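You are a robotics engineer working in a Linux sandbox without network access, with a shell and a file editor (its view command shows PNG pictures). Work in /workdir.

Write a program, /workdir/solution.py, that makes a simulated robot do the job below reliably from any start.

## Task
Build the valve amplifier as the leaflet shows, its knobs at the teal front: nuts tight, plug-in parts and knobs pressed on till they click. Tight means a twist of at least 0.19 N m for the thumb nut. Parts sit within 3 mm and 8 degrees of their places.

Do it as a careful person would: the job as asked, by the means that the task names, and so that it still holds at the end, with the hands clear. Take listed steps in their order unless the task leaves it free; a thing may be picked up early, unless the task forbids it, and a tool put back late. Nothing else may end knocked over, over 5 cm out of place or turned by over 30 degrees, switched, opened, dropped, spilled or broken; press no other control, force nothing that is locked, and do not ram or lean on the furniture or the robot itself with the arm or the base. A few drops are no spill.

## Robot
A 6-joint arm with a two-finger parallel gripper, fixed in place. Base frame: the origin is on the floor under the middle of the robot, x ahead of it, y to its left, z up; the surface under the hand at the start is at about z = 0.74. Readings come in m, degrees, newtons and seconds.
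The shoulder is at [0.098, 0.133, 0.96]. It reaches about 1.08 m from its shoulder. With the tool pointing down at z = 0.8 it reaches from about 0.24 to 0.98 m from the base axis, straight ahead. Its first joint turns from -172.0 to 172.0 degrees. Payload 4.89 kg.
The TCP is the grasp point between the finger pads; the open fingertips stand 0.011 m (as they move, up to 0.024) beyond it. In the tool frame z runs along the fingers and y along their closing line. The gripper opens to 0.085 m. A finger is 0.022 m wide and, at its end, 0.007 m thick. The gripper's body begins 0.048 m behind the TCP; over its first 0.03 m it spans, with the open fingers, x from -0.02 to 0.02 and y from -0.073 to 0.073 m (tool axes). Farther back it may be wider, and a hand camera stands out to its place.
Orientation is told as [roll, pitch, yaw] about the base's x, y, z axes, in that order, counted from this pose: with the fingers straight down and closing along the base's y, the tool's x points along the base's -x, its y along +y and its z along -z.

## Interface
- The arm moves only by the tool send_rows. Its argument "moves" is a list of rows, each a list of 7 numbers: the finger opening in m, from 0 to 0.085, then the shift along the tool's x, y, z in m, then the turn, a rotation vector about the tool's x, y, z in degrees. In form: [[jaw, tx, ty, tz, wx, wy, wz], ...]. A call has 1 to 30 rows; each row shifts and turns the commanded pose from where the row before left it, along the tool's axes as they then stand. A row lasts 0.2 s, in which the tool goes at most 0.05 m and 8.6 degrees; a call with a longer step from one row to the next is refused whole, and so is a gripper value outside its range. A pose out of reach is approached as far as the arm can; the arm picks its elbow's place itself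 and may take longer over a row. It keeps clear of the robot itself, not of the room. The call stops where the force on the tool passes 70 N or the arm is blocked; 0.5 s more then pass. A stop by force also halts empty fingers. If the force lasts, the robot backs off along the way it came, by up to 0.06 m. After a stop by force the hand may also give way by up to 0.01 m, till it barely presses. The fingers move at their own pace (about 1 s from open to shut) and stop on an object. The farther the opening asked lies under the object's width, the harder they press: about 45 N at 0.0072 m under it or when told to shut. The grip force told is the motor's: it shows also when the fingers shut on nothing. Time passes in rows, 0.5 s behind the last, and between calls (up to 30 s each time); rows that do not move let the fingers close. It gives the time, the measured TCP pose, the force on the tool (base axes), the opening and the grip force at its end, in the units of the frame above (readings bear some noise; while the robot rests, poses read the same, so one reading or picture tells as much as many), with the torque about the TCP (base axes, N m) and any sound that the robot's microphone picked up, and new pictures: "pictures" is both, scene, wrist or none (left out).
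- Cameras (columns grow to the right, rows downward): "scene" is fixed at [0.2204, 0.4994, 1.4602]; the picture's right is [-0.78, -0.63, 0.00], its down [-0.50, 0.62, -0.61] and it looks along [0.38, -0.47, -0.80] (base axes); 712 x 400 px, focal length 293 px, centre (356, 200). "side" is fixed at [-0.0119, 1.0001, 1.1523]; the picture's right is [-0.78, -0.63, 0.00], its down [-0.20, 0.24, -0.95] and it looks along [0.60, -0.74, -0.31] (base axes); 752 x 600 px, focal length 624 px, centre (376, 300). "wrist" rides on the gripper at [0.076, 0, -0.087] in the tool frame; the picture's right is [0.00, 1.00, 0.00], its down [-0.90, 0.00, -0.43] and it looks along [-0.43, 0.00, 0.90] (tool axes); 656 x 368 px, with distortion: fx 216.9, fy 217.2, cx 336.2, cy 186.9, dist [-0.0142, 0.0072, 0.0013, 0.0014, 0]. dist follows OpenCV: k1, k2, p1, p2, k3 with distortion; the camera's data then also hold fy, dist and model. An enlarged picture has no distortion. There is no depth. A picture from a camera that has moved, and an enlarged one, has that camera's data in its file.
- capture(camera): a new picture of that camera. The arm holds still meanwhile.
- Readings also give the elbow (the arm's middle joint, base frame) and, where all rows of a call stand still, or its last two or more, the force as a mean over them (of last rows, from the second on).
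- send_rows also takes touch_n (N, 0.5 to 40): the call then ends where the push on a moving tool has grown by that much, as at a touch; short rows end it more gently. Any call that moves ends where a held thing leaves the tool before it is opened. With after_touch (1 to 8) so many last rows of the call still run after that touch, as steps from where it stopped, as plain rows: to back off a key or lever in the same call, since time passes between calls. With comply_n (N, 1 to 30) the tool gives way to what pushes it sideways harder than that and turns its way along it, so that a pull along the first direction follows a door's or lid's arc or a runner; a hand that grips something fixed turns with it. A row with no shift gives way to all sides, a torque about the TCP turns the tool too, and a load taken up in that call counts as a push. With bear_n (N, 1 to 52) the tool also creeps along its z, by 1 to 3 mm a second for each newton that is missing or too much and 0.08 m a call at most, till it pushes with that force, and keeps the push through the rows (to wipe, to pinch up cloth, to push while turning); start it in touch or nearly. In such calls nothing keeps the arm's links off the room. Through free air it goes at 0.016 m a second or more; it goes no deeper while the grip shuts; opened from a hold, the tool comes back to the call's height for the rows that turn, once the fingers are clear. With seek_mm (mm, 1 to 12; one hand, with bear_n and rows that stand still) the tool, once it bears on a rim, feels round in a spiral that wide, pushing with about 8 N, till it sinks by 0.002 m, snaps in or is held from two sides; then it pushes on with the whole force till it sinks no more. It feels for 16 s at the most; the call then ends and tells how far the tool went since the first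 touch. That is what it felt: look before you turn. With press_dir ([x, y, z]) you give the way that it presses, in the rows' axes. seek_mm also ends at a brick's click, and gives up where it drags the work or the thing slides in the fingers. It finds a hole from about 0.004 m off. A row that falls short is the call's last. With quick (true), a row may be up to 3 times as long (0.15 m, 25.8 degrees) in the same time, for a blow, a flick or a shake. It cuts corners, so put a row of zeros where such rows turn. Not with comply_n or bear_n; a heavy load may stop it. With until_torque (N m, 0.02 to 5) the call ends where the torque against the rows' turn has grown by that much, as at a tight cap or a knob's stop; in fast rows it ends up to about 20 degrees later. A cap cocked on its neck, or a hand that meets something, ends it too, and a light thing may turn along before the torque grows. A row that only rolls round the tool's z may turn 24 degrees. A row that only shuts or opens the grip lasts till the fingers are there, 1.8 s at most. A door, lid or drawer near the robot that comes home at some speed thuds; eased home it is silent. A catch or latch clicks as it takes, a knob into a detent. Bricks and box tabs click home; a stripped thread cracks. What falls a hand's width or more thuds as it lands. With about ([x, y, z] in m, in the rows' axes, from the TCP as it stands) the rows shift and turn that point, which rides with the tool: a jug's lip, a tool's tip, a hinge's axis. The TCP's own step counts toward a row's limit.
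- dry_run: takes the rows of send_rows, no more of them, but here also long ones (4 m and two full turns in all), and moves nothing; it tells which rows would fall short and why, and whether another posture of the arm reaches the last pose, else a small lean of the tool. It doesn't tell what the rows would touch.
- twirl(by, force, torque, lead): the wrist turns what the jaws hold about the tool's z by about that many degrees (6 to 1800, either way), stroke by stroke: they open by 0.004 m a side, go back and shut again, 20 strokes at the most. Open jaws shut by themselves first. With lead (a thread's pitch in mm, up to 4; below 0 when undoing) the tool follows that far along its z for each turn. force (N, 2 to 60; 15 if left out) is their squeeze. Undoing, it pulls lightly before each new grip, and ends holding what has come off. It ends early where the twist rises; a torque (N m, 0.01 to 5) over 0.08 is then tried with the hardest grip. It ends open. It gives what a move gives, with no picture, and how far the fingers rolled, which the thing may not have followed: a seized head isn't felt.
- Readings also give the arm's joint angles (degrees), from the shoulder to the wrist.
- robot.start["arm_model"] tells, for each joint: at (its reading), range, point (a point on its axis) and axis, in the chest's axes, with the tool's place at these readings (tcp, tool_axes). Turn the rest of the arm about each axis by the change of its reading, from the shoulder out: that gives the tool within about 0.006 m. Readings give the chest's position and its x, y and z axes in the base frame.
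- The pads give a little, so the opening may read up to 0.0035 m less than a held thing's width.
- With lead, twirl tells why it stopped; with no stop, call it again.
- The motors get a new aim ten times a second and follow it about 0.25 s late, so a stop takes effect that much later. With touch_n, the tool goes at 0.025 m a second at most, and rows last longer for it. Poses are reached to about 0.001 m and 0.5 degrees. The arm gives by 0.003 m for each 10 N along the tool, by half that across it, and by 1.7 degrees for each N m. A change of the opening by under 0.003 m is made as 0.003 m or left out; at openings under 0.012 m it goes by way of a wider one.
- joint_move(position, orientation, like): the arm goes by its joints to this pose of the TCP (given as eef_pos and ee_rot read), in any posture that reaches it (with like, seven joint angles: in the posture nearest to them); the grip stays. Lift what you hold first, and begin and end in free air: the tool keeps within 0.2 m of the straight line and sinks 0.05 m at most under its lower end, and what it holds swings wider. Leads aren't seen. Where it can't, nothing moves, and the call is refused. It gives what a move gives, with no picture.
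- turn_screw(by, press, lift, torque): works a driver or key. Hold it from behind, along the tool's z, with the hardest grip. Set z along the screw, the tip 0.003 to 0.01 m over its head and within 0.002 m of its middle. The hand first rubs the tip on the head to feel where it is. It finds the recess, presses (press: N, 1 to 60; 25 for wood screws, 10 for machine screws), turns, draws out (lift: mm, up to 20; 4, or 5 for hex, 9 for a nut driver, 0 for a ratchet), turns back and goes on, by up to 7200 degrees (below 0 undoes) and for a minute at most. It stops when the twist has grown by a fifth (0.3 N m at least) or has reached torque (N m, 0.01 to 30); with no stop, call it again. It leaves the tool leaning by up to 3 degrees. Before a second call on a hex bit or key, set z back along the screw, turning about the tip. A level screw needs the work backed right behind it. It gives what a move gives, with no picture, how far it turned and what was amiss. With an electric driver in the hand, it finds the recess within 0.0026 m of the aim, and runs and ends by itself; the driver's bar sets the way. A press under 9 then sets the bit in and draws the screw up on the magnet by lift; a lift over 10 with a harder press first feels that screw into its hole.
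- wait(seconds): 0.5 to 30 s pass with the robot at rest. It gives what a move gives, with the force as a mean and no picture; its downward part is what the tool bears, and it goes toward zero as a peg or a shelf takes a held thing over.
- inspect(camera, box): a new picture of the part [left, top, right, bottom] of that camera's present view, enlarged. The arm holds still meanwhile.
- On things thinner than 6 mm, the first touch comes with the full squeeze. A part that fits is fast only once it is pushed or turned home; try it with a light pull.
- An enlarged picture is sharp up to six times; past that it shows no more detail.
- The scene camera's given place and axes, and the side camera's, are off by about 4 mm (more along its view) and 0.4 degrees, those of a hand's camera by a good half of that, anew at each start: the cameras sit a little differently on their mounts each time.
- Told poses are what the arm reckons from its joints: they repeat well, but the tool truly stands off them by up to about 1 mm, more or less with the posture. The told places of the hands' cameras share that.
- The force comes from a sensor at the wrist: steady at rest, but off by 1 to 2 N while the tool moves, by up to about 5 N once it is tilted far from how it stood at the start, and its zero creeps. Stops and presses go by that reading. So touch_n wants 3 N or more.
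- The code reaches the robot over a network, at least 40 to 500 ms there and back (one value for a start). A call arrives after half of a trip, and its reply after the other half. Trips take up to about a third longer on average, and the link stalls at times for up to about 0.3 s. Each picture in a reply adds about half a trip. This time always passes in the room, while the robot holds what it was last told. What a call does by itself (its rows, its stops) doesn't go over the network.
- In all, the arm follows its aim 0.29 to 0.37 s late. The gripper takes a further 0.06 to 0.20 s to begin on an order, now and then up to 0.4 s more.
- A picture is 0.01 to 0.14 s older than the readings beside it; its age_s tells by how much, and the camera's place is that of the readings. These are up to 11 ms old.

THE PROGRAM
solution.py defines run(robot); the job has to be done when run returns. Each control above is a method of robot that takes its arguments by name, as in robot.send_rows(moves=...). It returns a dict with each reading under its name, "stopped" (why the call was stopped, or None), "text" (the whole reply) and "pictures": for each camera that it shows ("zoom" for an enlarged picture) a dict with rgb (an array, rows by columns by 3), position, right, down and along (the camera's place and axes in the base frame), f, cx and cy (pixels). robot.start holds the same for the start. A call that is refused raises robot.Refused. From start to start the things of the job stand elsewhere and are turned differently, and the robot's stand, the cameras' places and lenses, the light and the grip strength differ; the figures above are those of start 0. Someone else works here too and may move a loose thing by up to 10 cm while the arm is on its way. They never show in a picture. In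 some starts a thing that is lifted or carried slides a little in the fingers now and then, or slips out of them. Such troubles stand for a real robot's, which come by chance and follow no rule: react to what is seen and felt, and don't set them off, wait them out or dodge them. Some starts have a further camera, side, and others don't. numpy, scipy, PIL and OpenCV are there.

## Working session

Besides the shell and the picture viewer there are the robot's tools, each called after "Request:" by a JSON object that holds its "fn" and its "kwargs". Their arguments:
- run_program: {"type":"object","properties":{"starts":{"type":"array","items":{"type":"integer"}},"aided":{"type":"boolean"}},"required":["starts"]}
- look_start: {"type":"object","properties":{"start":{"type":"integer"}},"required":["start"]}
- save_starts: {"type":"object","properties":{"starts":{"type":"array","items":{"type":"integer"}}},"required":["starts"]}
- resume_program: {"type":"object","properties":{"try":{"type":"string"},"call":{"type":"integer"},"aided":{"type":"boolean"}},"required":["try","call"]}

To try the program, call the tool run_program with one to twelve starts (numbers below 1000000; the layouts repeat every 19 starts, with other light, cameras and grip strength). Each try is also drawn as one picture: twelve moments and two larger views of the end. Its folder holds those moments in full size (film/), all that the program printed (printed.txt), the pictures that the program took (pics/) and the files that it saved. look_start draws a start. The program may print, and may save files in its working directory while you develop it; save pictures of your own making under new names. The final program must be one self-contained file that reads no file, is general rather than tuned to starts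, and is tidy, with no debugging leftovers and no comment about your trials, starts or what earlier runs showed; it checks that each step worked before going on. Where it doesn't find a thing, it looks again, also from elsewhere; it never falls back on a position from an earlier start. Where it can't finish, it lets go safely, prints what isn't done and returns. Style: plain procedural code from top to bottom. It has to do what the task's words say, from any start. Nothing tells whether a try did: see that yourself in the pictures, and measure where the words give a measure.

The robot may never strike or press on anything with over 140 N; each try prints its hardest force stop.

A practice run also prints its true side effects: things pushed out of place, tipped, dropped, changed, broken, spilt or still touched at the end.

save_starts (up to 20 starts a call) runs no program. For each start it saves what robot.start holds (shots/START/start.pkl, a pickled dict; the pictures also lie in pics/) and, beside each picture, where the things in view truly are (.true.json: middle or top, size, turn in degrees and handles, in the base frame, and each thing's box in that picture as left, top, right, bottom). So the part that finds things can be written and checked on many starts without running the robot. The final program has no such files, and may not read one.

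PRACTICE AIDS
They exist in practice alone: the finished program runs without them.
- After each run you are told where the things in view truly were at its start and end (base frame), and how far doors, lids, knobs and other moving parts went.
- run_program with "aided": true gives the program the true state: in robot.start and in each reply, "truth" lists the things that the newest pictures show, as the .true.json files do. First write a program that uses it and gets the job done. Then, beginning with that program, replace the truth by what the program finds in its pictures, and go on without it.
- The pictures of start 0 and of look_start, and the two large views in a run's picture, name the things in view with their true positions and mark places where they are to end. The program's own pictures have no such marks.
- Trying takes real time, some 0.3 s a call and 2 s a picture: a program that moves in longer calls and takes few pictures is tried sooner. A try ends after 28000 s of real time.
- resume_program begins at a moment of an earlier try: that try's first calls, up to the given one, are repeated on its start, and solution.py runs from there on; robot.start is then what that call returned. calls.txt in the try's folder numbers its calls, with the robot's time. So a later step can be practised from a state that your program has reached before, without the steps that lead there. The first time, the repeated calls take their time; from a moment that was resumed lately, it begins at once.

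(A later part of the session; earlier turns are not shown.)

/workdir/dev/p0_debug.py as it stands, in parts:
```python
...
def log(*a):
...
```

Request:
{"fn": "run_program", "kwargs": {"starts": [69,70,72,73,74,75,58,61,67,68,71,63], "aided": true}}

```text
start 69: the program ran to its end; ended at 1578 s after 551 calls; force stops 0; side effects: none; picture: runs/031_start69/film.png
truly, at the start (base frame, m): amplifier chassis middle [0.556, 0.39, 0.776], turned -90.0 degrees; amplifier board middle [0.735, 0.572, 0.78], turned -90.0 degrees; top plate middle [0.723, 0.349, 0.764], turned -98.0 degrees; spacer sleeve middle [0.351, 0.388, 0.757], turned -61.0 degrees; spacer sleeve middle [0.556, 0.112, 0.757], turned 72.0 degrees; spacer sleeve middle [0.424, 0.353, 0.757], turned 74.0 degrees; spacer sleeve middle [0.413, 0.23, 0.757], turned 174.0 degrees; transformer middle [0.43, 0.446, 0.754], turned 9.0 degrees; speaker relay middle [0.526, 0.624, 0.75], turned -142.0 degrees; finned regulator middle [0.64, 0.725, 0.748], turned 108.0 degrees; can capacitor middle [0.413, 0.525, 0.751], turned -14.0 degrees; can capacitor middle [0.454, 0.306, 0.751], turned -85.0 degrees; radio valve middle [0.739, 0.142, 0.779], turned -121.0 degrees; radio valve middle [0.711, 0.095, 0.779], turned -121.0 degrees; control knob middle [0.465, 0.517, 0.748], turned -65.0 degrees; control knob middle [0.609, 0.521, 0.748], turned -90.0 degrees
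truly, at the end (base frame, m): amplifier chassis middle [0.557, 0.39, 0.776], turned -90.0 degrees; amplifier board middle [0.559, 0.391, 0.789], turned -90.0 degrees; top plate middle [0.559, 0.391, 0.809], turned -90.0 degrees; spacer sleeve middle [0.511, 0.309, 0.782], turned -88.0 degrees; spacer sleeve middle [0.607, 0.31, 0.782], turned 29.0 degrees; spacer sleeve middle [0.51, 0.471, 0.782], turned 146.0 degrees; spacer sleeve middle [0.606, 0.472, 0.782], turned -170.0 degrees; transformer middle [0.596, 0.391, 0.779], turned -90.0 degrees; speaker relay middle [0.55, 0.456, 0.778], turned -90.0 degrees; finned regulator middle [0.55, 0.326, 0.78], turned -90.0 degrees; can capacitor middle [0.592, 0.341, 0.78], turned 157.0 degrees; can capacitor middle [0.592, 0.441, 0.78], turned -134.0 degrees; radio valve middle [0.716, 0.2, 0.774], turned -120.0 degrees; radio valve middle [0.711, 0.095, 0.779], turned -121.0 degrees; control knob middle [0.465, 0.517, 0.748], turned -65.0 degrees; control knob middle [0.609, 0.521, 0.748], turned -90.0 degrees
regulator: the regulator slipped out of the fingers
nut: the nut slipped out of the fingers
valve: the valve slipped out of the fingers
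valve: no view of the valve is within reach
valve: no view of the valve is within reach
valve: no view of the valve is within reach
valve: no view of the valve is within reach
valve: no view of the valve is within reach
valve: no view of the valve is within reach
valve: no view of the valve is within reach
valve: no view of the valve is within reach
valve: no view of the valve is within reach
valve: no view of the valve is within reach
valve: no view of the valve is within reach
Not done: valve, valve, knob, knob, knob

start 70: the program ran to its end; ended at 1048 s after 558 calls; force stops 0; side effects: none; picture: runs/031_start70/film.png
truly, at the start (base frame, m): amplifier chassis middle [0.433, -0.598, 0.776], turned -177.0 degrees; amplifier board middle [0.677, -0.785, 0.78], turned 0.0 degrees; top plate middle [0.413, -0.778, 0.764], turned -14.0 degrees; spacer sleeve middle [0.391, -0.427, 0.757], turned 161.0 degrees; spacer sleeve middle [0.269, -0.542, 0.757], turned -29.0 degrees; spacer sleeve middle [0.277, -0.836, 0.757], turned -50.0 degrees; spacer sleeve middle [0.201, -0.844, 0.757], turned 82.0 degrees; transformer middle [0.804, -0.564, 0.754], turned 125.0 degrees; speaker relay middle [0.513, -0.412, 0.75], turned -154.0 degrees; finned regulator middle [0.674, -0.361, 0.748], turned 137.0 degrees; can capacitor middle [0.672, -0.469, 0.751], turned 5.0 degrees; can capacitor middle [0.578, -0.509, 0.751], turned 38.0 degrees; radio valve middle [0.256, -0.771, 0.779], turned -179.0 degrees; radio valve middle [0.202, -0.772, 0.779], turned -179.0 degrees; control knob middle [0.511, -0.471, 0.748], turned 173.0 degrees; control knob middle [0.621, -0.647, 0.748], turned -173.0 degrees
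truly, at the end (base frame, m): amplifier chassis middle [0.432, -0.596, 0.776], turned -175.0 degrees; amplifier board middle [0.433, -0.597, 0.789], turned -175.0 degrees; top plate middle [0.413, -0.778, 0.764], turned -14.0 degrees; spacer sleeve middle [0.509, -0.543, 0.782], turned 86.0 degrees; spacer sleeve middle [0.283, -0.561, 0.747], turned 33.0 degrees; spacer sleeve middle [0.516, -0.639, 0.782], turned -96.0 degrees; spacer sleeve middle [0.347, -0.557, 0.782], turned 147.0 degrees; transformer middle [0.436, -0.633, 0.779], turned -175.0 degrees; speaker relay middle [0.497, -0.582, 0.778], turned -175.0 degrees; finned regulator middle [0.367, -0.593, 0.78], turned -175.0 degrees; can capacitor middle [0.386, -0.634, 0.78], turned -91.0 degrees; can capacitor middle [0.485, -0.625, 0.78], turned -38.0 degrees; radio valve middle [0.256, -0.771, 0.779], turned -179.0 degrees; radio valve middle [0.202, -0.772, 0.779], turned -179.0 degrees; control knob middle [0.511, -0.471, 0.748], turned 173.0 degrees; control knob middle [0.621, -0.647, 0.748], turned -173.0 degrees
capacitor: the capacitor slipped out of the fingers
capacitor: the capacitor is not where it was
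capacitor: the capacitor is not where it was
capacitor: the capacitor is not where it was
regulator: the regulator slipped out of the fingers
sleeve: the sleeve slipped out of the fingers
sleeve: the sleeve slipped out of the fingers
sleeve: no view of the sleeve is within reach
sleeve: no view of the sleeve is within reach
sleeve: no view of the sleeve is within reach
sleeve: no view of the sleeve is within reach
sleeve: no view of the sleeve is within reach
sleeve: no view of the sleeve is within reach
sleeve: no view of the sleeve is within reach
sleeve: no view of the sleeve is within reach
sleeve: no view of the sleeve is within reach
sleeve: no view of the sleeve is within reach
sleeve: no view of the sleeve is within reach
Not done: sleeve, sleeve, plate, nut, nut, nut, nut, valve, valve, knob, knob, knob

start 72: the program ran to its end; ended at 1401 s after 785 calls; force stops 0; side effects: none; picture: runs/031_start72/film.png
truly, at the start (base frame, m): amplifier chassis middle [0.572, 0.443, 0.776], turned -86.0 degrees; amplifier board middle [0.785, 0.655, 0.78], turned -89.0 degrees; top plate middle [0.787, 0.385, 0.764], turned -90.0 degrees; spacer sleeve middle [0.433, 0.483, 0.757], turned 76.0 degrees; spacer sleeve middle [0.58, 0.203, 0.757], turned -88.0 degrees; spacer sleeve middle [0.488, 0.226, 0.757], turned -105.0 degrees; spacer sleeve middle [0.462, 0.322, 0.757], turned 158.0 degrees; transformer middle [0.448, 0.764, 0.754], turned -100.0 degrees; speaker relay middle [0.679, 0.658, 0.75], turned 127.0 degrees; finned regulator middle [0.69, 0.528, 0.748], turned 138.0 degrees; can capacitor middle [0.413, 0.404, 0.751], turned -150.0 degrees; can capacitor middle [0.682, 0.443, 0.751], turned -17.0 degrees; radio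 valve middle [0.705, 0.251, 0.779], turned -72.0 degrees; radio valve middle [0.721, 0.2, 0.779], turned -72.0 degrees; control knob middle [0.623, 0.674, 0.748], turned -69.0 degrees; control knob middle [0.598, 0.596, 0.748], turned -115.0 degrees
truly, at the end (base frame, m): amplifier chassis middle [0.572, 0.443, 0.776], turned -86.0 degrees; amplifier board middle [0.574, 0.444, 0.789], turned -86.0 degrees; top plate middle [0.787, 0.385, 0.764], turned -90.0 degrees; spacer sleeve middle [0.52, 0.522, 0.782], turned 1.0 degrees; spacer sleeve middle [0.616, 0.527, 0.782], turned -102.0 degrees; spacer sleeve middle [0.594, 0.382, 0.774], turned -149.0 degrees; spacer sleeve middle [0.532, 0.36, 0.782], turned 130.0 degrees; transformer middle [0.611, 0.447, 0.779], turned -86.0 degrees; speaker relay middle [0.56, 0.508, 0.778], turned -86.0 degrees; finned regulator middle [0.569, 0.379, 0.78], turned 94.0 degrees; can capacitor middle [0.603, 0.496, 0.78], turned -163.0 degrees; can capacitor middle [0.61, 0.396, 0.78], turned 73.0 degrees; radio valve middle [0.705, 0.251, 0.779], turned -72.0 degrees; radio valve middle [0.721, 0.2, 0.779], turned -72.0 degrees; control knob middle [0.623, 0.674, 0.748], turned -69.0 degrees; control knob middle [0.598, 0.596, 0.748], turned -115.0 degrees
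capacitor: the capacitor slipped out of the fingers
capacitor: the capacitor is not where it was
capacitor: the capacitor is not where it was
capacitor: no capacitor is to be seen
capacitor: the capacitor is not where it was
capacitor: the capacitor is not where it was
capacitor: no capacitor is to be seen
capacitor: no capacitor is to be seen
sleeve: the sleeve slipped out of the fingers
sleeve: the sleeve is not where it was
sleeve: the sleeve cannot be gripped where it lies
sleeve: the sleeve is not where it was
sleeve: the sleeve is not where it was
sleeve: the sleeve is not where it was
sleeve: the sleeve is not where it was
sleeve: the sleeve is not where it was
sleeve: the sleeve is not where it was
sleeve: the sleeve is not where it was
sleeve: the sleeve is not where it was
sleeve: the sleeve is not where it was
sleeve: the sleeve is not where it was
sleeve: the sleeve is not where it was
Not done: sleeve, plate, nut, nut, nut, nut, valve, valve, knob, knob, knob

start 73: the program ran to its end; ended at 842 s after 396 calls; force stops 0; side effects: none; picture: runs/031_start73/film.png
truly, at the start (base frame, m): amplifier chassis middle [0.395, 0.415, 0.776], turned -111.0 degrees; amplifier board middle [0.697, 0.567, 0.78], turned -88.0 degrees; top plate middle [0.695, 0.335, 0.764], turned -87.0 degrees; spacer sleeve middle [0.616, 0.117, 0.757], turned 96.0 degrees; spacer sleeve middle [0.365, 0.107, 0.757], turned 161.0 degrees; spacer sleeve middle [0.515, 0.371, 0.757], turned -23.0 degrees; spacer sleeve middle [0.516, 0.049, 0.757], turned -106.0 degrees; transformer middle [0.461, 0.646, 0.754], turned -14.0 degrees; speaker relay middle [0.595, 0.461, 0.75], turned 163.0 degrees; finned regulator middle [0.537, 0.644, 0.748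], turned -72.0 degrees; can capacitor middle [0.648, 0.721, 0.751], turned -68.0 degrees; can capacitor middle [0.368, 0.725, 0.751], turned -124.0 degrees; radio valve middle [0.734, 0.151, 0.779], turned -94.0 degrees; radio valve middle [0.729, 0.097, 0.779], turned -94.0 degrees; control knob middle [0.596, 0.571, 0.748], turned -95.0 degrees; control knob middle [0.545, 0.456, 0.748], turned -97.0 degrees
truly, at the end (base frame, m): amplifier chassis middle [0.395, 0.415, 0.776], turned -111.0 degrees; amplifier board middle [0.395, 0.414, 0.789], turned -111.0 degrees; top plate middle [0.695, 0.335, 0.764], turned -87.0 degrees; spacer sleeve middle [0.616, 0.117, 0.757], turned 96.0 degrees; spacer sleeve middle [0.321, 0.357, 0.782], turned -164.0 degrees; spacer sleeve middle [0.382, 0.507, 0.782], turned 164.0 degrees; spacer sleeve middle [0.516, 0.049, 0.757], turned -106.0 degrees; transformer middle [0.429, 0.401, 0.779], turned -111.0 degrees; speaker relay middle [0.41, 0.478, 0.778], turned -112.0 degrees; finned regulator middle [0.363, 0.357, 0.78], turned 68.0 degrees; can capacitor middle [0.407, 0.355, 0.78], turned -143.0 degrees; can capacitor middle [0.444, 0.449, 0.78], turned -159.0 degrees; radio valve middle [0.734, 0.151, 0.779], turned -94.0 degrees; radio valve middle [0.729, 0.097, 0.779], turned -94.0 degrees; control knob middle [0.595, 0.571, 0.748], turned -94.0 degrees; control knob middle [0.545, 0.456, 0.748], turned -97.0 degrees
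board: the board slipped out of the fingers
capacitor: the capacitor slipped out of the fingers
sleeve: the sleeve slipped out of the fingers
sleeve: the sleeve slipped out of the fingers
sleeve: no view of the sleeve is within reach
sleeve: no view of the sleeve is within reach
sleeve: no view of the sleeve is within reach
sleeve: no view of the sleeve is within reach
sleeve: no view of the sleeve is within reach
sleeve: no view of the sleeve is within reach
sleeve: no view of the sleeve is within reach
sleeve: no view of the sleeve is within reach
sleeve: no view of the sleeve is within reach
sleeve: no view of the sleeve is within reach
sleeve: no view of the sleeve is within reach
Not done: sleeve, sleeve, sleeve, plate, nut, nut, nut, nut, valve, valve, knob, knob, knob

start 74: the program ran to its end; ended at 2022 s after 744 calls; force stops 0; side effects: none; picture: runs/031_start74/film.png
truly, at the start (base frame, m): amplifier chassis middle [0.606, 0.34, 0.776], turned -90.0 degrees; amplifier board middle [0.638, 0.708, 0.773], turned 105.0 degrees; top plate middle [0.77, 0.293, 0.764], turned -95.0 degrees; spacer sleeve middle [0.804, 0.087, 0.757], turned -134.0 degrees; spacer sleeve middle [0.582, 0.207, 0.757], turned 83.0 degrees; spacer sleeve middle [0.898, 0.08, 0.757], turned 44.0 degrees; spacer sleeve middle [0.595, 0.517, 0.757], turned -23.0 degrees; transformer middle [0.435, 0.302, 0.754], turned 60.0 degrees; speaker relay middle [0.484, 0.371, 0.75], turned 139.0 degrees; finned regulator middle [0.471, 0.695, 0.748], turned 15.0 degrees; can capacitor middle [0.735, 0.486, 0.751], turned 172.0 degrees; can capacitor middle [0.405, 0.505, 0.751], turned 34.0 degrees; radio valve middle [0.685, 0.129, 0.779], turned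 -89.0 degrees; radio valve middle [0.686, 0.075, 0.779], turned -89.0 degrees; control knob middle [0.489, 0.436, 0.748], turned -124.0 degrees; control knob middle [0.656, 0.475, 0.748], turned -93.0 degrees
truly, at the end (base frame, m): amplifier chassis middle [0.604, 0.339, 0.776], turned -90.0 degrees; amplifier board middle [0.605, 0.34, 0.789], turned -90.0 degrees; top plate middle [0.605, 0.34, 0.809], turned -90.0 degrees; spacer sleeve middle [0.653, 0.42, 0.782], turned -112.0 degrees; spacer sleeve middle [0.558, 0.258, 0.782], turned 49.0 degrees; spacer sleeve middle [0.654, 0.259, 0.782], turned -77.0 degrees; spacer sleeve middle [0.558, 0.421, 0.782], turned -97.0 degrees; transformer middle [0.642, 0.34, 0.779], turned -90.0 degrees; speaker relay middle [0.596, 0.405, 0.778], turned -90.0 degrees; finned regulator middle [0.596, 0.275, 0.78], turned 90.0 degrees; can capacitor middle [0.638, 0.39, 0.78], turned -166.0 degrees; can capacitor middle [0.638, 0.29, 0.78], turned -23.0 degrees; radio valve middle [0.604, 0.315, 0.802], turned -76.0 degrees; radio valve middle [0.604, 0.365, 0.802], turned 15.0 degrees; control knob middle [0.566, 0.376, 0.812], turned -126.0 degrees; control knob middle [0.566, 0.304, 0.812], turned 67.0 degrees
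regulator: the regulator slipped out of the fingers
nut: the nut slipped out of the fingers
nut: the nut slipped out of the fingers
nut: the nut slipped out of the fingers
valve: the valve slipped out of the fingers
valve: the valve is not where it was
knob: the knob slipped out of the fingers
The amplifier is built.

start 75: the program ran to its end; ended at 2559 s after 967 calls; force stops 0; side effects: none; picture: runs/031_start75/film.png
truly, at the start (base frame, m): amplifier chassis middle [0.6, 0.296, 0.776], turned 178.0 degrees; amplifier board middle [0.774, 0.523, 0.78], turned -85.0 degrees; top plate middle [0.781, 0.313, 0.764], turned -88.0 degrees; spacer sleeve middle [0.772, -0.025, 0.757], turned -172.0 degrees; spacer sleeve middle [0.569, 0.184, 0.757], turned 7.0 degrees; spacer sleeve middle [0.431, 0.291, 0.757], turned 122.0 degrees; spacer sleeve middle [0.718, 0.023, 0.757], turned -145.0 degrees; transformer middle [0.632, 0.615, 0.754], turned 137.0 degrees; speaker relay middle [0.652, 0.452, 0.75], turned -60.0 degrees; finned regulator middle [0.429, 0.34, 0.748], turned 149.0 degrees; can capacitor middle [0.454, 0.42, 0.751], turned 78.0 degrees; can capacitor middle [0.692, 0.73, 0.751], turned 139.0 degrees; radio valve middle [0.705, 0.162, 0.779], turned -71.0 degrees; radio valve middle [0.723, 0.111, 0.779], turned -71.0 degrees; control knob middle [0.548, 0.469, 0.748], turned -108.0 degrees; control knob middle [0.52, 0.393, 0.748], turned -68.0 degrees
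truly, at the end (base frame, m): amplifier chassis middle [0.6, 0.297, 0.776], turned 177.0 degrees; amplifier board middle [0.6, 0.296, 0.789], turned 177.0 degrees; top plate middle [0.599, 0.296, 0.809], turned 177.0 degrees; spacer sleeve middle [0.678, 0.243, 0.782], turned -176.0 degrees; spacer sleeve middle [0.516, 0.252, 0.782], turned 50.0 degrees; spacer sleeve middle [0.52, 0.347, 0.782], turned 36.0 degrees; spacer sleeve middle [0.683, 0.339, 0.782], turned -34.0 degrees; transformer middle [0.598, 0.259, 0.779], turned 178.0 degrees; speaker relay middle [0.665, 0.302, 0.778], turned 177.0 degrees; finned regulator middle [0.535, 0.308, 0.78], turned 177.0 degrees; can capacitor middle [0.548, 0.265, 0.78], turned -89.0 degrees; can capacitor middle [0.648, 0.26, 0.78], turned 25.0 degrees; radio valve middle [0.625, 0.296, 0.802], turned 27.0 degrees; radio valve middle [0.585, 0.29, 0.815], turned -24.0 degrees; control knob middle [0.548, 0.469, 0.748], turned -108.0 degrees; control knob middle [0.52, 0.393, 0.748], turned -68.0 degrees
board: the board slipped out of the fingers
capacitor: the capacitor slipped out of the fingers
capacitor: the capacitor is not where it was
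capacitor: the capacitor slipped out of the fingers
capacitor: the capacitor is not where it was
capacitor: the capacitor is not where it was
capacitor: the arm fell short of its aim
capacitor: no capacitor is to be seen
sleeve: the sleeve slipped out of the fingers
nut: the nut slipped out of the fingers
nut: the nut slipped out of the fingers
nut: the nut slipped out of the fingers
valve: the valve slipped out of the fingers
valve: the valve is not where it was
valve: the valve is not where it was
valve: the valve is not where it was
valve: the valve is not where it was
valve: the valve is not where it was
valve: no view of the valve is within reach
valve: no view of the valve is within reach
valve: no view of the valve is within reach
valve: no view of the valve is within reach
valve: no view of the valve is within reach
valve: no view of the valve is within reach
Not done: valve, knob, knob, knob

start 58: the program ran to its end; ended at 1124 s after 567 calls; force stops 0; side effects: none; picture: runs/031_start58/film.png
truly, at the start (base frame, m): amplifier chassis middle [0.552, -0.476, 0.776], turned 4.0 degrees; amplifier board middle [0.781, -0.766, 0.78], turned 170.0 degrees; top plate middle [0.481, -0.766, 0.764], turned -179.0 degrees; spacer sleeve middle [0.29, -0.851, 0.757], turned 4.0 degrees; spacer sleeve middle [0.607, -0.672, 0.757], turned 116.0 degrees; spacer sleeve middle [0.292, -0.666, 0.757], turned 150.0 degrees; spacer sleeve middle [0.459, -0.598, 0.757], turned 20.0 degrees; transformer middle [0.853, -0.615, 0.754], turned 137.0 degrees; speaker relay middle [0.492, -0.665, 0.75], turned 94.0 degrees; finned regulator middle [0.804, -0.538, 0.748], turned 137.0 degrees; can capacitor middle [0.529, -0.582, 0.751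], turned -23.0 degrees; can capacitor middle [0.401, -0.485, 0.751], turned -129.0 degrees; radio valve middle [0.321, -0.793, 0.779], turned 150.0 degrees; radio valve middle [0.274, -0.765, 0.779], turned 150.0 degrees; control knob middle [0.594, -0.585, 0.748], turned 169.0 degrees; control knob middle [0.695, -0.628, 0.748], turned 75.0 degrees
truly, at the end (base frame, m): amplifier chassis middle [0.552, -0.476, 0.776], turned 4.0 degrees; amplifier board middle [0.551, -0.474, 0.789], turned 4.0 degrees; top plate middle [0.481, -0.766, 0.764], turned -179.0 degrees; spacer sleeve middle [0.29, -0.851, 0.757], turned 4.0 degrees; spacer sleeve middle [0.607, -0.672, 0.757], turned 116.0 degrees; spacer sleeve middle [0.292, -0.666, 0.757], turned 150.0 degrees; spacer sleeve middle [0.459, -0.598, 0.757], turned 20.0 degrees; transformer middle [0.549, -0.437, 0.779], turned 4.0 degrees; speaker relay middle [0.447, -0.571, 0.756], turned 9.0 degrees; finned regulator middle [0.617, -0.479, 0.78], turned -176.0 degrees; can capacitor middle [0.499, -0.444, 0.78], turned -176.0 degrees; can capacitor middle [0.599, -0.438, 0.78], turned 50.0 degrees; radio valve middle [0.321, -0.793, 0.779], turned 150.0 degrees; radio valve middle [0.274, -0.765, 0.779], turned 150.0 degrees; control knob middle [0.594, -0.585, 0.748], turned 169.0 degrees; control knob middle [0.695, -0.628, 0.748], turned 75.0 degrees
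capacitor: the capacitor slipped out of the fingers
transformer: the transformer is not where it was
regulator: the regulator slipped out of the fingers
relay: the relay slipped out of the fingers
relay: the relay is not where it was
relay: the relay is not where it was
relay: the relay is not where it was
relay: the relay is not where it was
relay: no relay is to be seen
relay: no relay is to be seen
relay: the relay is not where it was
relay: no relay is to be seen
relay: no relay is to be seen
relay: no relay is to be seen
relay: no relay is to be seen
Not done: relay, sleeve, sleeve, sleeve, sleeve, plate, nut, nut, nut, nut, valve, valve, knob, knob, knob

start 61: the program ran to its end; ended at 910 s after 398 calls; force stops 0; side effects: none; picture: runs/031_start61/film.png
truly, at the start (base frame, m): amplifier chassis middle [0.486, 0.464, 0.776], turned -49.0 degrees; amplifier board middle [0.444, 0.742, 0.78], turned -43.0 degrees; top plate middle [0.607, 0.568, 0.764], turned -48.0 degrees; spacer sleeve middle [0.702, 0.399, 0.757], turned 156.0 degrees; spacer sleeve middle [0.683, 0.287, 0.757], turned -30.0 degrees; spacer sleeve middle [0.371, 0.364, 0.757], turned -62.0 degrees; spacer sleeve middle [0.647, 0.15, 0.757], turned 50.0 degrees; transformer middle [0.203, 0.729, 0.754], turned -131.0 degrees; speaker relay middle [0.157, 0.597, 0.75], turned -18.0 degrees; finned regulator middle [0.313, 0.663, 0.748], turned 79.0 degrees; can capacitor middle [0.196, 0.518, 0.751], turned -97.0 degrees; can capacitor middle [0.255, 0.361, 0.751], turned 125.0 degrees; radio valve middle [0.73, 0.436, 0.779], turned -33.0 degrees; radio valve middle [0.775, 0.407, 0.779], turned -33.0 degrees; control knob middle [0.249, 0.51, 0.748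], turned -45.0 degrees; control knob middle [0.313, 0.464, 0.748], turned -22.0 degrees
truly, at the end (base frame, m): amplifier chassis middle [0.486, 0.464, 0.776], turned -49.0 degrees; amplifier board middle [0.469, 0.479, 0.81], turned -47.0 degrees; top plate middle [0.607, 0.568, 0.764], turned -48.0 degrees; spacer sleeve middle [0.702, 0.399, 0.757], turned 156.0 degrees; spacer sleeve middle [0.683, 0.287, 0.757], turned -30.0 degrees; spacer sleeve middle [0.371, 0.364, 0.757], turned -62.0 degrees; spacer sleeve middle [0.647, 0.15, 0.757], turned 50.0 degrees; transformer middle [0.203, 0.729, 0.754], turned -131.0 degrees; speaker relay middle [0.157, 0.597, 0.75], turned -18.0 degrees; finned regulator middle [0.313, 0.663, 0.748], turned 79.0 degrees; can capacitor middle [0.196, 0.518, 0.751], turned -97.0 degrees; can capacitor middle [0.255, 0.361, 0.751], turned 125.0 degrees; radio valve middle [0.73, 0.436, 0.779], turned -33.0 degrees; radio valve middle [0.775, 0.407, 0.779], turned -33.0 degrees; control knob middle [0.249, 0.51, 0.748], turned -45.0 degrees; control knob middle [0.313, 0.464, 0.748], turned -22.0 degrees
board: the board slipped out of the fingers
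board: the board is not where it was
board: no board is to be seen
board: no board is to be seen
board: no board is to be seen
board: no board is to be seen
board: no board is to be seen
board: no board is to be seen
board: no board is to be seen
board: no board is to be seen
board: no board is to be seen
board: no board is to be seen
Not done: board, capacitor, capacitor, transformer, regulator, relay, sleeve, sleeve, sleeve, sleeve, plate, nut, nut, nut, nut, valve, valve, knob, knob, knob

start 67: the program crashed; ended at 0 s after 0 calls; force stops 0; side effects: none; picture: runs/031_start67/film.png
truly, at the start (base frame, m): amplifier chassis middle [0.482, -0.646, 0.776], turned 176.0 degrees; amplifier board middle [0.678, -0.828, 0.78], turned 180.0 degrees; top plate middle [0.454, -0.835, 0.764], turned 180.0 degrees; spacer sleeve middle [0.291, -0.67, 0.757], turned -114.0 degrees; spacer sleeve middle [0.436, -0.742, 0.757], turned -58.0 degrees; spacer sleeve middle [0.242, -0.542, 0.757], turned 76.0 degrees; spacer sleeve middle [0.23, -0.608, 0.757], turned 93.0 degrees; transformer middle [0.625, -0.559, 0.754], turned -36.0 degrees; speaker relay middle [0.626, -0.485, 0.75], turned 108.0 degrees; finned regulator middle [0.505, -0.5, 0.748], turned -157.0 degrees; can capacitor middle [0.624, -0.709, 0.751], turned -69.0 degrees; can capacitor middle [0.731, -0.655, 0.751], turned 161.0 degrees; radio valve middle [0.244, -0.788, 0.779], turned 170.0 degrees; radio valve middle [0.191, -0.779, 0.779], turned 170.0 degrees; control knob middle [0.681, -0.552, 0.748], turned -148.0 degrees; control knob middle [0.623, -0.657, 0.748], turned 173.0 degrees
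truly, at the end (base frame, m): amplifier chassis middle [0.482, -0.646, 0.776], turned 176.0 degrees; amplifier board middle [0.678, -0.828, 0.78], turned 180.0 degrees; top plate middle [0.454, -0.835, 0.764], turned 180.0 degrees; spacer sleeve middle [0.291, -0.67, 0.757], turned -114.0 degrees; spacer sleeve middle [0.436, -0.742, 0.757], turned -58.0 degrees; spacer sleeve middle [0.242, -0.542, 0.757], turned 76.0 degrees; spacer sleeve middle [0.23, -0.608, 0.757], turned 93.0 degrees; transformer middle [0.625, -0.559, 0.754], turned -36.0 degrees; speaker relay middle [0.626, -0.485, 0.75], turned 108.0 degrees; finned regulator middle [0.505, -0.5, 0.748], turned -157.0 degrees; can capacitor middle [0.624, -0.709, 0.751], turned -69.0 degrees; can capacitor middle [0.731, -0.655, 0.751], turned 161.0 degrees; radio valve middle [0.244, -0.788, 0.779], turned 170.0 degrees; radio valve middle [0.191, -0.779, 0.779], turned 170.0 degrees; control knob middle [0.681, -0.552, 0.748], turned -148.0 degrees; control knob middle [0.623, -0.657, 0.748], turned 173.0 degrees
Traceback (most recent call last):
  File "solution.py", line 1623, in run
    _run(_Count(robot))
    ~~~~^^^^^^^^^^^^^^^
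  File "solution.py", line 1562, in run
    while steps and install(steps[0][0], pose(np.array(steps[0][1:]) * MM)):
                    ~~~~~~~^^^^^^^^^^^^^^^^^^^^^^^^^^^^^^^^^^^^^^^^^^^^^^^^
  File "solution.py", line 1534, in install
    if advance(kind):
       ~~~~~~~^^^^^^
  File "solution.py", line 1494, in advance
    chassis = loose('chassis')[0]
              ~~~~~^^^^^^^^^^^
  File "solution.py", line 1202, in loose
    survey()
    ~~~~~~^^
  File "solution.py", line 1127, in survey
    S['centre'] = locate_kit()
                  ~~~~~~~~~~^^
  File "solution.py", line 1084, in locate_kit
    views.append(make_view(move(sweep(S['aim'], hand_pose(place, outward + turn, 15)), pictures='wrist')['pictures']['wrist'], True))
                           ~~~~^^^^^^^^^^^^^^^^^^^^^^^^^^^^^^^^^^^^^^^^^^^^^^^^^^^^^^^^^^^^^^^^^^^^^^^^^
  File "solution.py", line 564, in move
    reply = send(poses, None if S['held'] else jaw, **options)
  File "solution.py", line 136, in send
    way = [S['aim']] + poses
          ~~~~~~~~~~~^~~~~~~
TypeError: can only concatenate list (not "NoneType") to list

start 68: the program ran to its end; ended at 868 s after 378 calls; force stops 0; side effects: none; picture: runs/031_start68/film.png
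truly, at the start (base frame, m): amplifier chassis middle [0.402, 0.52, 0.776], turned -49.0 degrees; amplifier board middle [0.385, 0.788, 0.78], turned 133.0 degrees; top plate middle [0.566, 0.628, 0.764], turned -45.0 degrees; spacer sleeve middle [0.811, 0.556, 0.757], turned 77.0 degrees; spacer sleeve middle [0.673, 0.472, 0.757], turned 30.0 degrees; spacer sleeve middle [0.297, 0.474, 0.757], turned 65.0 degrees; spacer sleeve middle [0.704, 0.449, 0.757], turned 98.0 degrees; transformer middle [0.16, 0.583, 0.754], turned 166.0 degrees; speaker relay middle [0.287, 0.712, 0.75], turned 47.0 degrees; finned regulator middle [0.221, 0.526, 0.748], turned -91.0 degrees; can capacitor middle [0.148, 0.71, 0.751], turned 97.0 degrees; can capacitor middle [0.344, 0.421, 0.751], turned 75.0 degrees; radio valve middle [0.551, 0.465, 0.779], turned -40.0 degrees; radio valve middle [0.592, 0.43, 0.779], turned -40.0 degrees; control knob middle [0.253, 0.684, 0.748], turned -55.0 degrees; control knob middle [0.297, 0.628, 0.748], turned -79.0 degrees
truly, at the end (base frame, m): amplifier chassis middle [0.402, 0.52, 0.776], turned -49.0 degrees; amplifier board middle [0.356, 0.66, 0.809], turned -63.0 degrees; top plate middle [0.566, 0.628, 0.764], turned -45.0 degrees; spacer sleeve middle [0.811, 0.556, 0.757], turned 77.0 degrees; spacer sleeve middle [0.673, 0.472, 0.757], turned 30.0 degrees; spacer sleeve middle [0.297, 0.474, 0.757], turned 65.0 degrees; spacer sleeve middle [0.704, 0.449, 0.757], turned 98.0 degrees; transformer middle [0.16, 0.583, 0.754], turned 166.0 degrees; speaker relay middle [0.286, 0.714, 0.75], turned 24.0 degrees; finned regulator middle [0.221, 0.526, 0.748], turned -91.0 degrees; can capacitor middle [0.148, 0.71, 0.751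], turned 97.0 degrees; can capacitor middle [0.344, 0.421, 0.751], turned 75.0 degrees; radio valve middle [0.551, 0.465, 0.779], turned -40.0 degrees; radio valve middle [0.592, 0.43, 0.779], turned -40.0 degrees; control knob middle [0.253, 0.684, 0.748], turned -55.0 degrees; control knob middle [0.297, 0.628, 0.748], turned -79.0 degrees
board: the board slipped out of the fingers
board: no board is to be seen
board: no board is to be seen
board: no board is to be seen
board: no board is to be seen
board: no board is to be seen
board: no board is to be seen
board: no board is to be seen
board: no board is to be seen
board: no board is to be seen
board: no board is to be seen
board: no board is to be seen
Not done: board, capacitor, capacitor, transformer, regulator, relay, sleeve, sleeve, sleeve, sleeve, plate, nut, nut, nut, nut, valve, valve, knob, knob, knob

start 71: the program ran to its end; ended at 1151 s after 666 calls; force stops 0; side effects: none; picture: runs/031_start71/film.png
truly, at the start (base frame, m): amplifier chassis middle [0.569, -0.491, 0.776], turned -163.0 degrees; amplifier board middle [0.75, -0.724, 0.776], turned 17.0 degrees; top plate middle [0.493, -0.785, 0.764], turned 179.0 degrees; spacer sleeve middle [0.491, -0.615, 0.757], turned -12.0 degrees; spacer sleeve middle [0.3, -0.638, 0.757], turned -106.0 degrees; spacer sleeve middle [0.25, -0.482, 0.757], turned 8.0 degrees; spacer sleeve middle [0.351, -0.767, 0.757], turned 82.0 degrees; transformer middle [0.515, -0.685, 0.754], turned 7.0 degrees; speaker relay middle [0.551, -0.617, 0.75], turned 105.0 degrees; finned regulator middle [0.851, -0.585, 0.748], turned -173.0 degrees; can capacitor middle [0.773, -0.525, 0.751], turned -14.0 degrees; can capacitor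 middle [0.745, -0.38, 0.751], turned 170.0 degrees; radio valve middle [0.293, -0.781, 0.779], turned 146.0 degrees; radio valve middle [0.248, -0.751, 0.779], turned 146.0 degrees; control knob middle [0.6, -0.661, 0.748], turned 153.0 degrees; control knob middle [0.654, -0.606, 0.748], turned -179.0 degrees
truly, at the end (base frame, m): amplifier chassis middle [0.569, -0.491, 0.776], turned -163.0 degrees; amplifier board middle [0.57, -0.491, 0.789], turned -163.0 degrees; top plate middle [0.493, -0.785, 0.764], turned 179.0 degrees; spacer sleeve middle [0.571, -0.469, 0.772], turned -63.0 degrees; spacer sleeve middle [0.633, -0.422, 0.782], turned 104.0 degrees; spacer sleeve middle [0.479, -0.47, 0.782], turned 95.0 degrees; spacer sleeve middle [0.662, -0.514, 0.782], turned 71.0 degrees; transformer middle [0.581, -0.527, 0.779], turned -163.0 degrees; speaker relay middle [0.63, -0.464, 0.778], turned -163.0 degrees; finned regulator middle [0.506, -0.502, 0.78], turned 17.0 degrees; can capacitor middle [0.532, -0.538, 0.78], turned -92.0 degrees; can capacitor middle [0.628, -0.508, 0.78], turned 74.0 degrees; radio valve middle [0.293, -0.781, 0.779], turned 146.0 degrees; radio valve middle [0.248, -0.751, 0.779], turned 146.0 degrees; control knob middle [0.6, -0.661, 0.748], turned 153.0 degrees; control knob middle [0.654, -0.606, 0.748], turned -179.0 degrees
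capacitor: the capacitor slipped out of the fingers
capacitor: the capacitor is not where it was
capacitor: the capacitor slipped out of the fingers
relay: the relay slipped out of the fingers
sleeve: the sleeve slipped out of the fingers
sleeve: the sleeve slipped out of the fingers
sleeve: the sleeve slipped out of the fingers
sleeve: the sleeve cannot be gripped where it lies
sleeve: the sleeve cannot be gripped where it lies
sleeve: the sleeve is not where it was
sleeve: the sleeve is not where it was
sleeve: the sleeve is not where it was
sleeve: the sleeve is not where it was
sleeve: the sleeve is not where it was
sleeve: the sleeve cannot be gripped where it lies
sleeve: the sleeve is not where it was
sleeve: the sleeve is not where it was
sleeve: the sleeve is not where it was
sleeve: the sleeve cannot be gripped where it lies
Not done: sleeve, plate, nut, nut, nut, nut, valve, valve, knob, knob, knob

start 63: the program ran to its end; ended at 2501 s after 928 calls; force stops 0; side effects: none; picture: runs/031_start63/film.png
truly, at the start (base frame, m): amplifier chassis middle [0.512, 0.5, 0.776], turned 94.0 degrees; amplifier board middle [0.761, 0.608, 0.78], turned -88.0 degrees; top plate middle [0.762, 0.398, 0.764], turned -89.0 degrees; spacer sleeve middle [0.619, 0.423, 0.757], turned -167.0 degrees; spacer sleeve middle [0.528, 0.158, 0.757], turned 176.0 degrees; spacer sleeve middle [0.611, 0.313, 0.757], turned 53.0 degrees; spacer sleeve middle [0.831, 0.243, 0.757], turned -96.0 degrees; transformer middle [0.393, 0.662, 0.754], turned 4.0 degrees; speaker relay middle [0.709, 0.781, 0.75], turned -169.0 degrees; finned regulator middle [0.481, 0.73, 0.748], turned 144.0 degrees; can capacitor middle [0.597, 0.363, 0.751],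 turned 156.0 degrees; can capacitor middle [0.615, 0.679, 0.751], turned 45.0 degrees; radio valve middle [0.769, 0.225, 0.779], turned -117.0 degrees; radio valve middle [0.745, 0.177, 0.779], turned -117.0 degrees; control knob middle [0.671, 0.586, 0.748], turned -62.0 degrees; control knob middle [0.644, 0.528, 0.748], turned -63.0 degrees
truly, at the end (base frame, m): amplifier chassis middle [0.511, 0.5, 0.776], turned 94.0 degrees; amplifier board middle [0.509, 0.501, 0.789], turned 94.0 degrees; top plate middle [0.51, 0.501, 0.809], turned 94.0 degrees; spacer sleeve middle [0.564, 0.423, 0.782], turned 133.0 degrees; spacer sleeve middle [0.551, 0.585, 0.782], turned 153.0 degrees; spacer sleeve middle [0.455, 0.578, 0.782], turned 55.0 degrees; spacer sleeve middle [0.468, 0.416, 0.782], turned 164.0 degrees; transformer middle [0.473, 0.498, 0.779], turned 94.0 degrees; speaker relay middle [0.523, 0.437, 0.778], turned 94.0 degrees; finned regulator middle [0.513, 0.567, 0.78], turned 94.0 degrees; can capacitor middle [0.48, 0.449, 0.78], turned -139.0 degrees; can capacitor middle [0.473, 0.548, 0.78], turned 121.0 degrees; radio valve middle [0.509, 0.526, 0.802], turned 154.0 degrees; radio valve middle [0.512, 0.476, 0.802], turned -115.0 degrees; control knob middle [0.546, 0.54, 0.812], turned -4.0 degrees; control knob middle [0.548, 0.504, 0.812], turned -15.0 degrees
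sleeve: the sleeve slipped out of the fingers
sleeve: the sleeve slipped out of the fingers
nut: the fingers did not close on the nut
valve: the valve slipped out of the fingers
valve: the valve is not where it was
knob: the knob slipped out of the fingers
knob: the knob is not where it was
The amplifier is built.
```

```bash
cd /workdir
cat > dev/drops.py <<'E'
import sys,glob,re
for r in sorted(glob.glob(f'/workdir/runs/{sys.argv[1]}_*')):
    try: L=open(r+'/log.txt').read().splitlines()
    except: continue
    for i,l in enumerate(L):
        if 'INJECTED' in l or ('slipped' in l and 'INJECTED' not in ' '.join(L[max(0,i-3):i])):
            w=l.split(); out=[];t0=float(w[0]);ok=False
            for m in L[i+1:]:
                v=m.split()
                if v[2]=='DONE': ok=True;break
                if v[2]=='INJECTED': ok='again';break
                if v[2]=='found' and v[3]==w[3]: out.append('F'+v[4]+'@'+v[1])
                if v[2]=='truth' and out and out[-1][0]=='F': out[-1]+='/%.0f'%sum(float(x)**2 for x in re.findall(r'[-\d.]+',m.split('truth')[1].split(']')[0]))**.5
                if v[2]=='trouble' and 'slipped' not in m: out.append('T')
                if v[2]=='plan': out.append('P' if v[4]=='True' else 'p')
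            print(r[-2:],w[1],w[3][:5],''.join(re.findall(r'<[^|]*',l))[1:] if 'INJ' in l else 'REAL',ok,round(float(v[0])-t0),' '.join(out[:7]))
E
python3 dev/drops.py 031
```

```text
58 c77 capac 24.1 161.8 76.5 True 79 F1.42@c88/1 p P
58 c210 regul 168.5 27.9 53.5 True 84 F1.33@c221/3 p P
58 c267 relay -145.9 -12.9 52.0 False 579 F1.01@c278/6 T F0.97@c289/4 T F0.90@c300/6 T F0.81@c311/5
61 c52 board 25.3 -1.3 95.0 False 790 F0.75@c89/23 T T T T T T
63 c294 sleev 81.9 -48.4 101.8 True 42 F1.36@c301/2 P
63 c323 sleev -96.7 -18.7 96.5 True 55 F1.42@c334/1 P
63 c574 valve -24.7 -0.8 140.8 True 52 F1.17@c585/2 P
63 c729 knob 35.9 -39.4 120.6 True 423 F1.49@c740/2 p p p p p p
68 c52 board -5.6 13.7 110.0 False 752 T T T T T T T
69 c178 regul -128.8 -200.9 26.2 True 79 F1.37@c189/1 p P
69 c437 nut 144.1 66.7 103.3 True 227 F1.41@c448 P
69 c529 valve 98.3 104.2 140.6 False 26 F0.90@c540/269 T T T T T T
70 c126 the REAL True 363 T T T P
70 c376 regul -189.4 -258.0 54.1 True 81 F1.43@c387/0 p P
70 c491 the REAL True 54 P
70 c536 sleev -80.6 48.0 97.9 False 28 F1.33@c547/1 T T T T T T
71 c92 capac -37.9 -173.4 22.9 True 70 F0.95@c103/210 T F0.83@c116/1 P
71 c171 capac 49.6 32.1 112.2 True 101 F1.07@c182/2 p p P
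71 c296 relay -45.8 -163.3 101.4 True 92 F1.26@c307/1 p P
71 c351 sleev -81.4 -48.6 101.9 True 52 F1.05@c362/1 P
71 c388 sleev 270.6 -88.1 117.0 True 49 F1.39@c399/1 P
71 c425 sleev 132.4 160.1 92.6 True 78 F1.42@c436/1 p P
72 c106 capac -49.4 32.9 77.1 True 176 F0.79@c117/195 T F0.78@c130/106 T p p P
72 c570 sleev -80.8 48.0 102.6 True 69 F0.87@c577/27 T F0.93@c590/2 P
73 c51 board -177.3 112.7 137.5 True 56 F1.16@c58/2 P
73 c171 capac -20.4 -55.7 113.0 True 85 F1.45@c182/2 p P
73 c316 sleev -81.2 -47.4 102.5 True 70 F1.14@c327/2 P
73 c376 sleev 80.7 -47.5 35.4 False 36 F1.17@c385/2 T T T T T T
74 c204 regul -94.2 -194.5 115.3 True 55 F1.29@c215/1 P
74 c380 nut 32.9 5.0 104.0 True 233 F1.37@c391 P
74 c437 nut 124.5 -45.4 103.9 True 212 F1.45@c448 P
74 c531 nut 81.2 47.8 75.2 True 227 F1.13@c542 P
74 c581 valve 129.5 63.5 140.2 True 83 F1.05@c592/2 T F1.18@c605/1 F0.86@c605/4 P
74 c677 knob 0.1 -39.1 143.7 True 83 F1.11@c688/1 p P
75 c54 board 25.4 -0.7 89.6 True 49 F1.24@c65/1 P
75 c100 capac 187.9 -163.8 26.2 True 323 F0.91@c111/237 T F0.97@c150/1 P F0.82@c169/250 T F0.77@c182/318
75 c160 the REAL True 214 T T p T p P
75 c450 sleev -43.0 20.5 96.1 True 61 F1.48@c461/1 P
75 c597 nut 62.0 113.7 103.8 True 239 F1.44@c608 P
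75 c658 nut 68.6 49.1 103.0 True 236 F1.39@c669 P
75 c774 the REAL True 303 p p P
75 c885 valve 25.3 -0.6 117.2 False 143 F1.01@c896/0 T F0.91@c909/158 T F0.84@c922/19 T F0.86@c935/211
```

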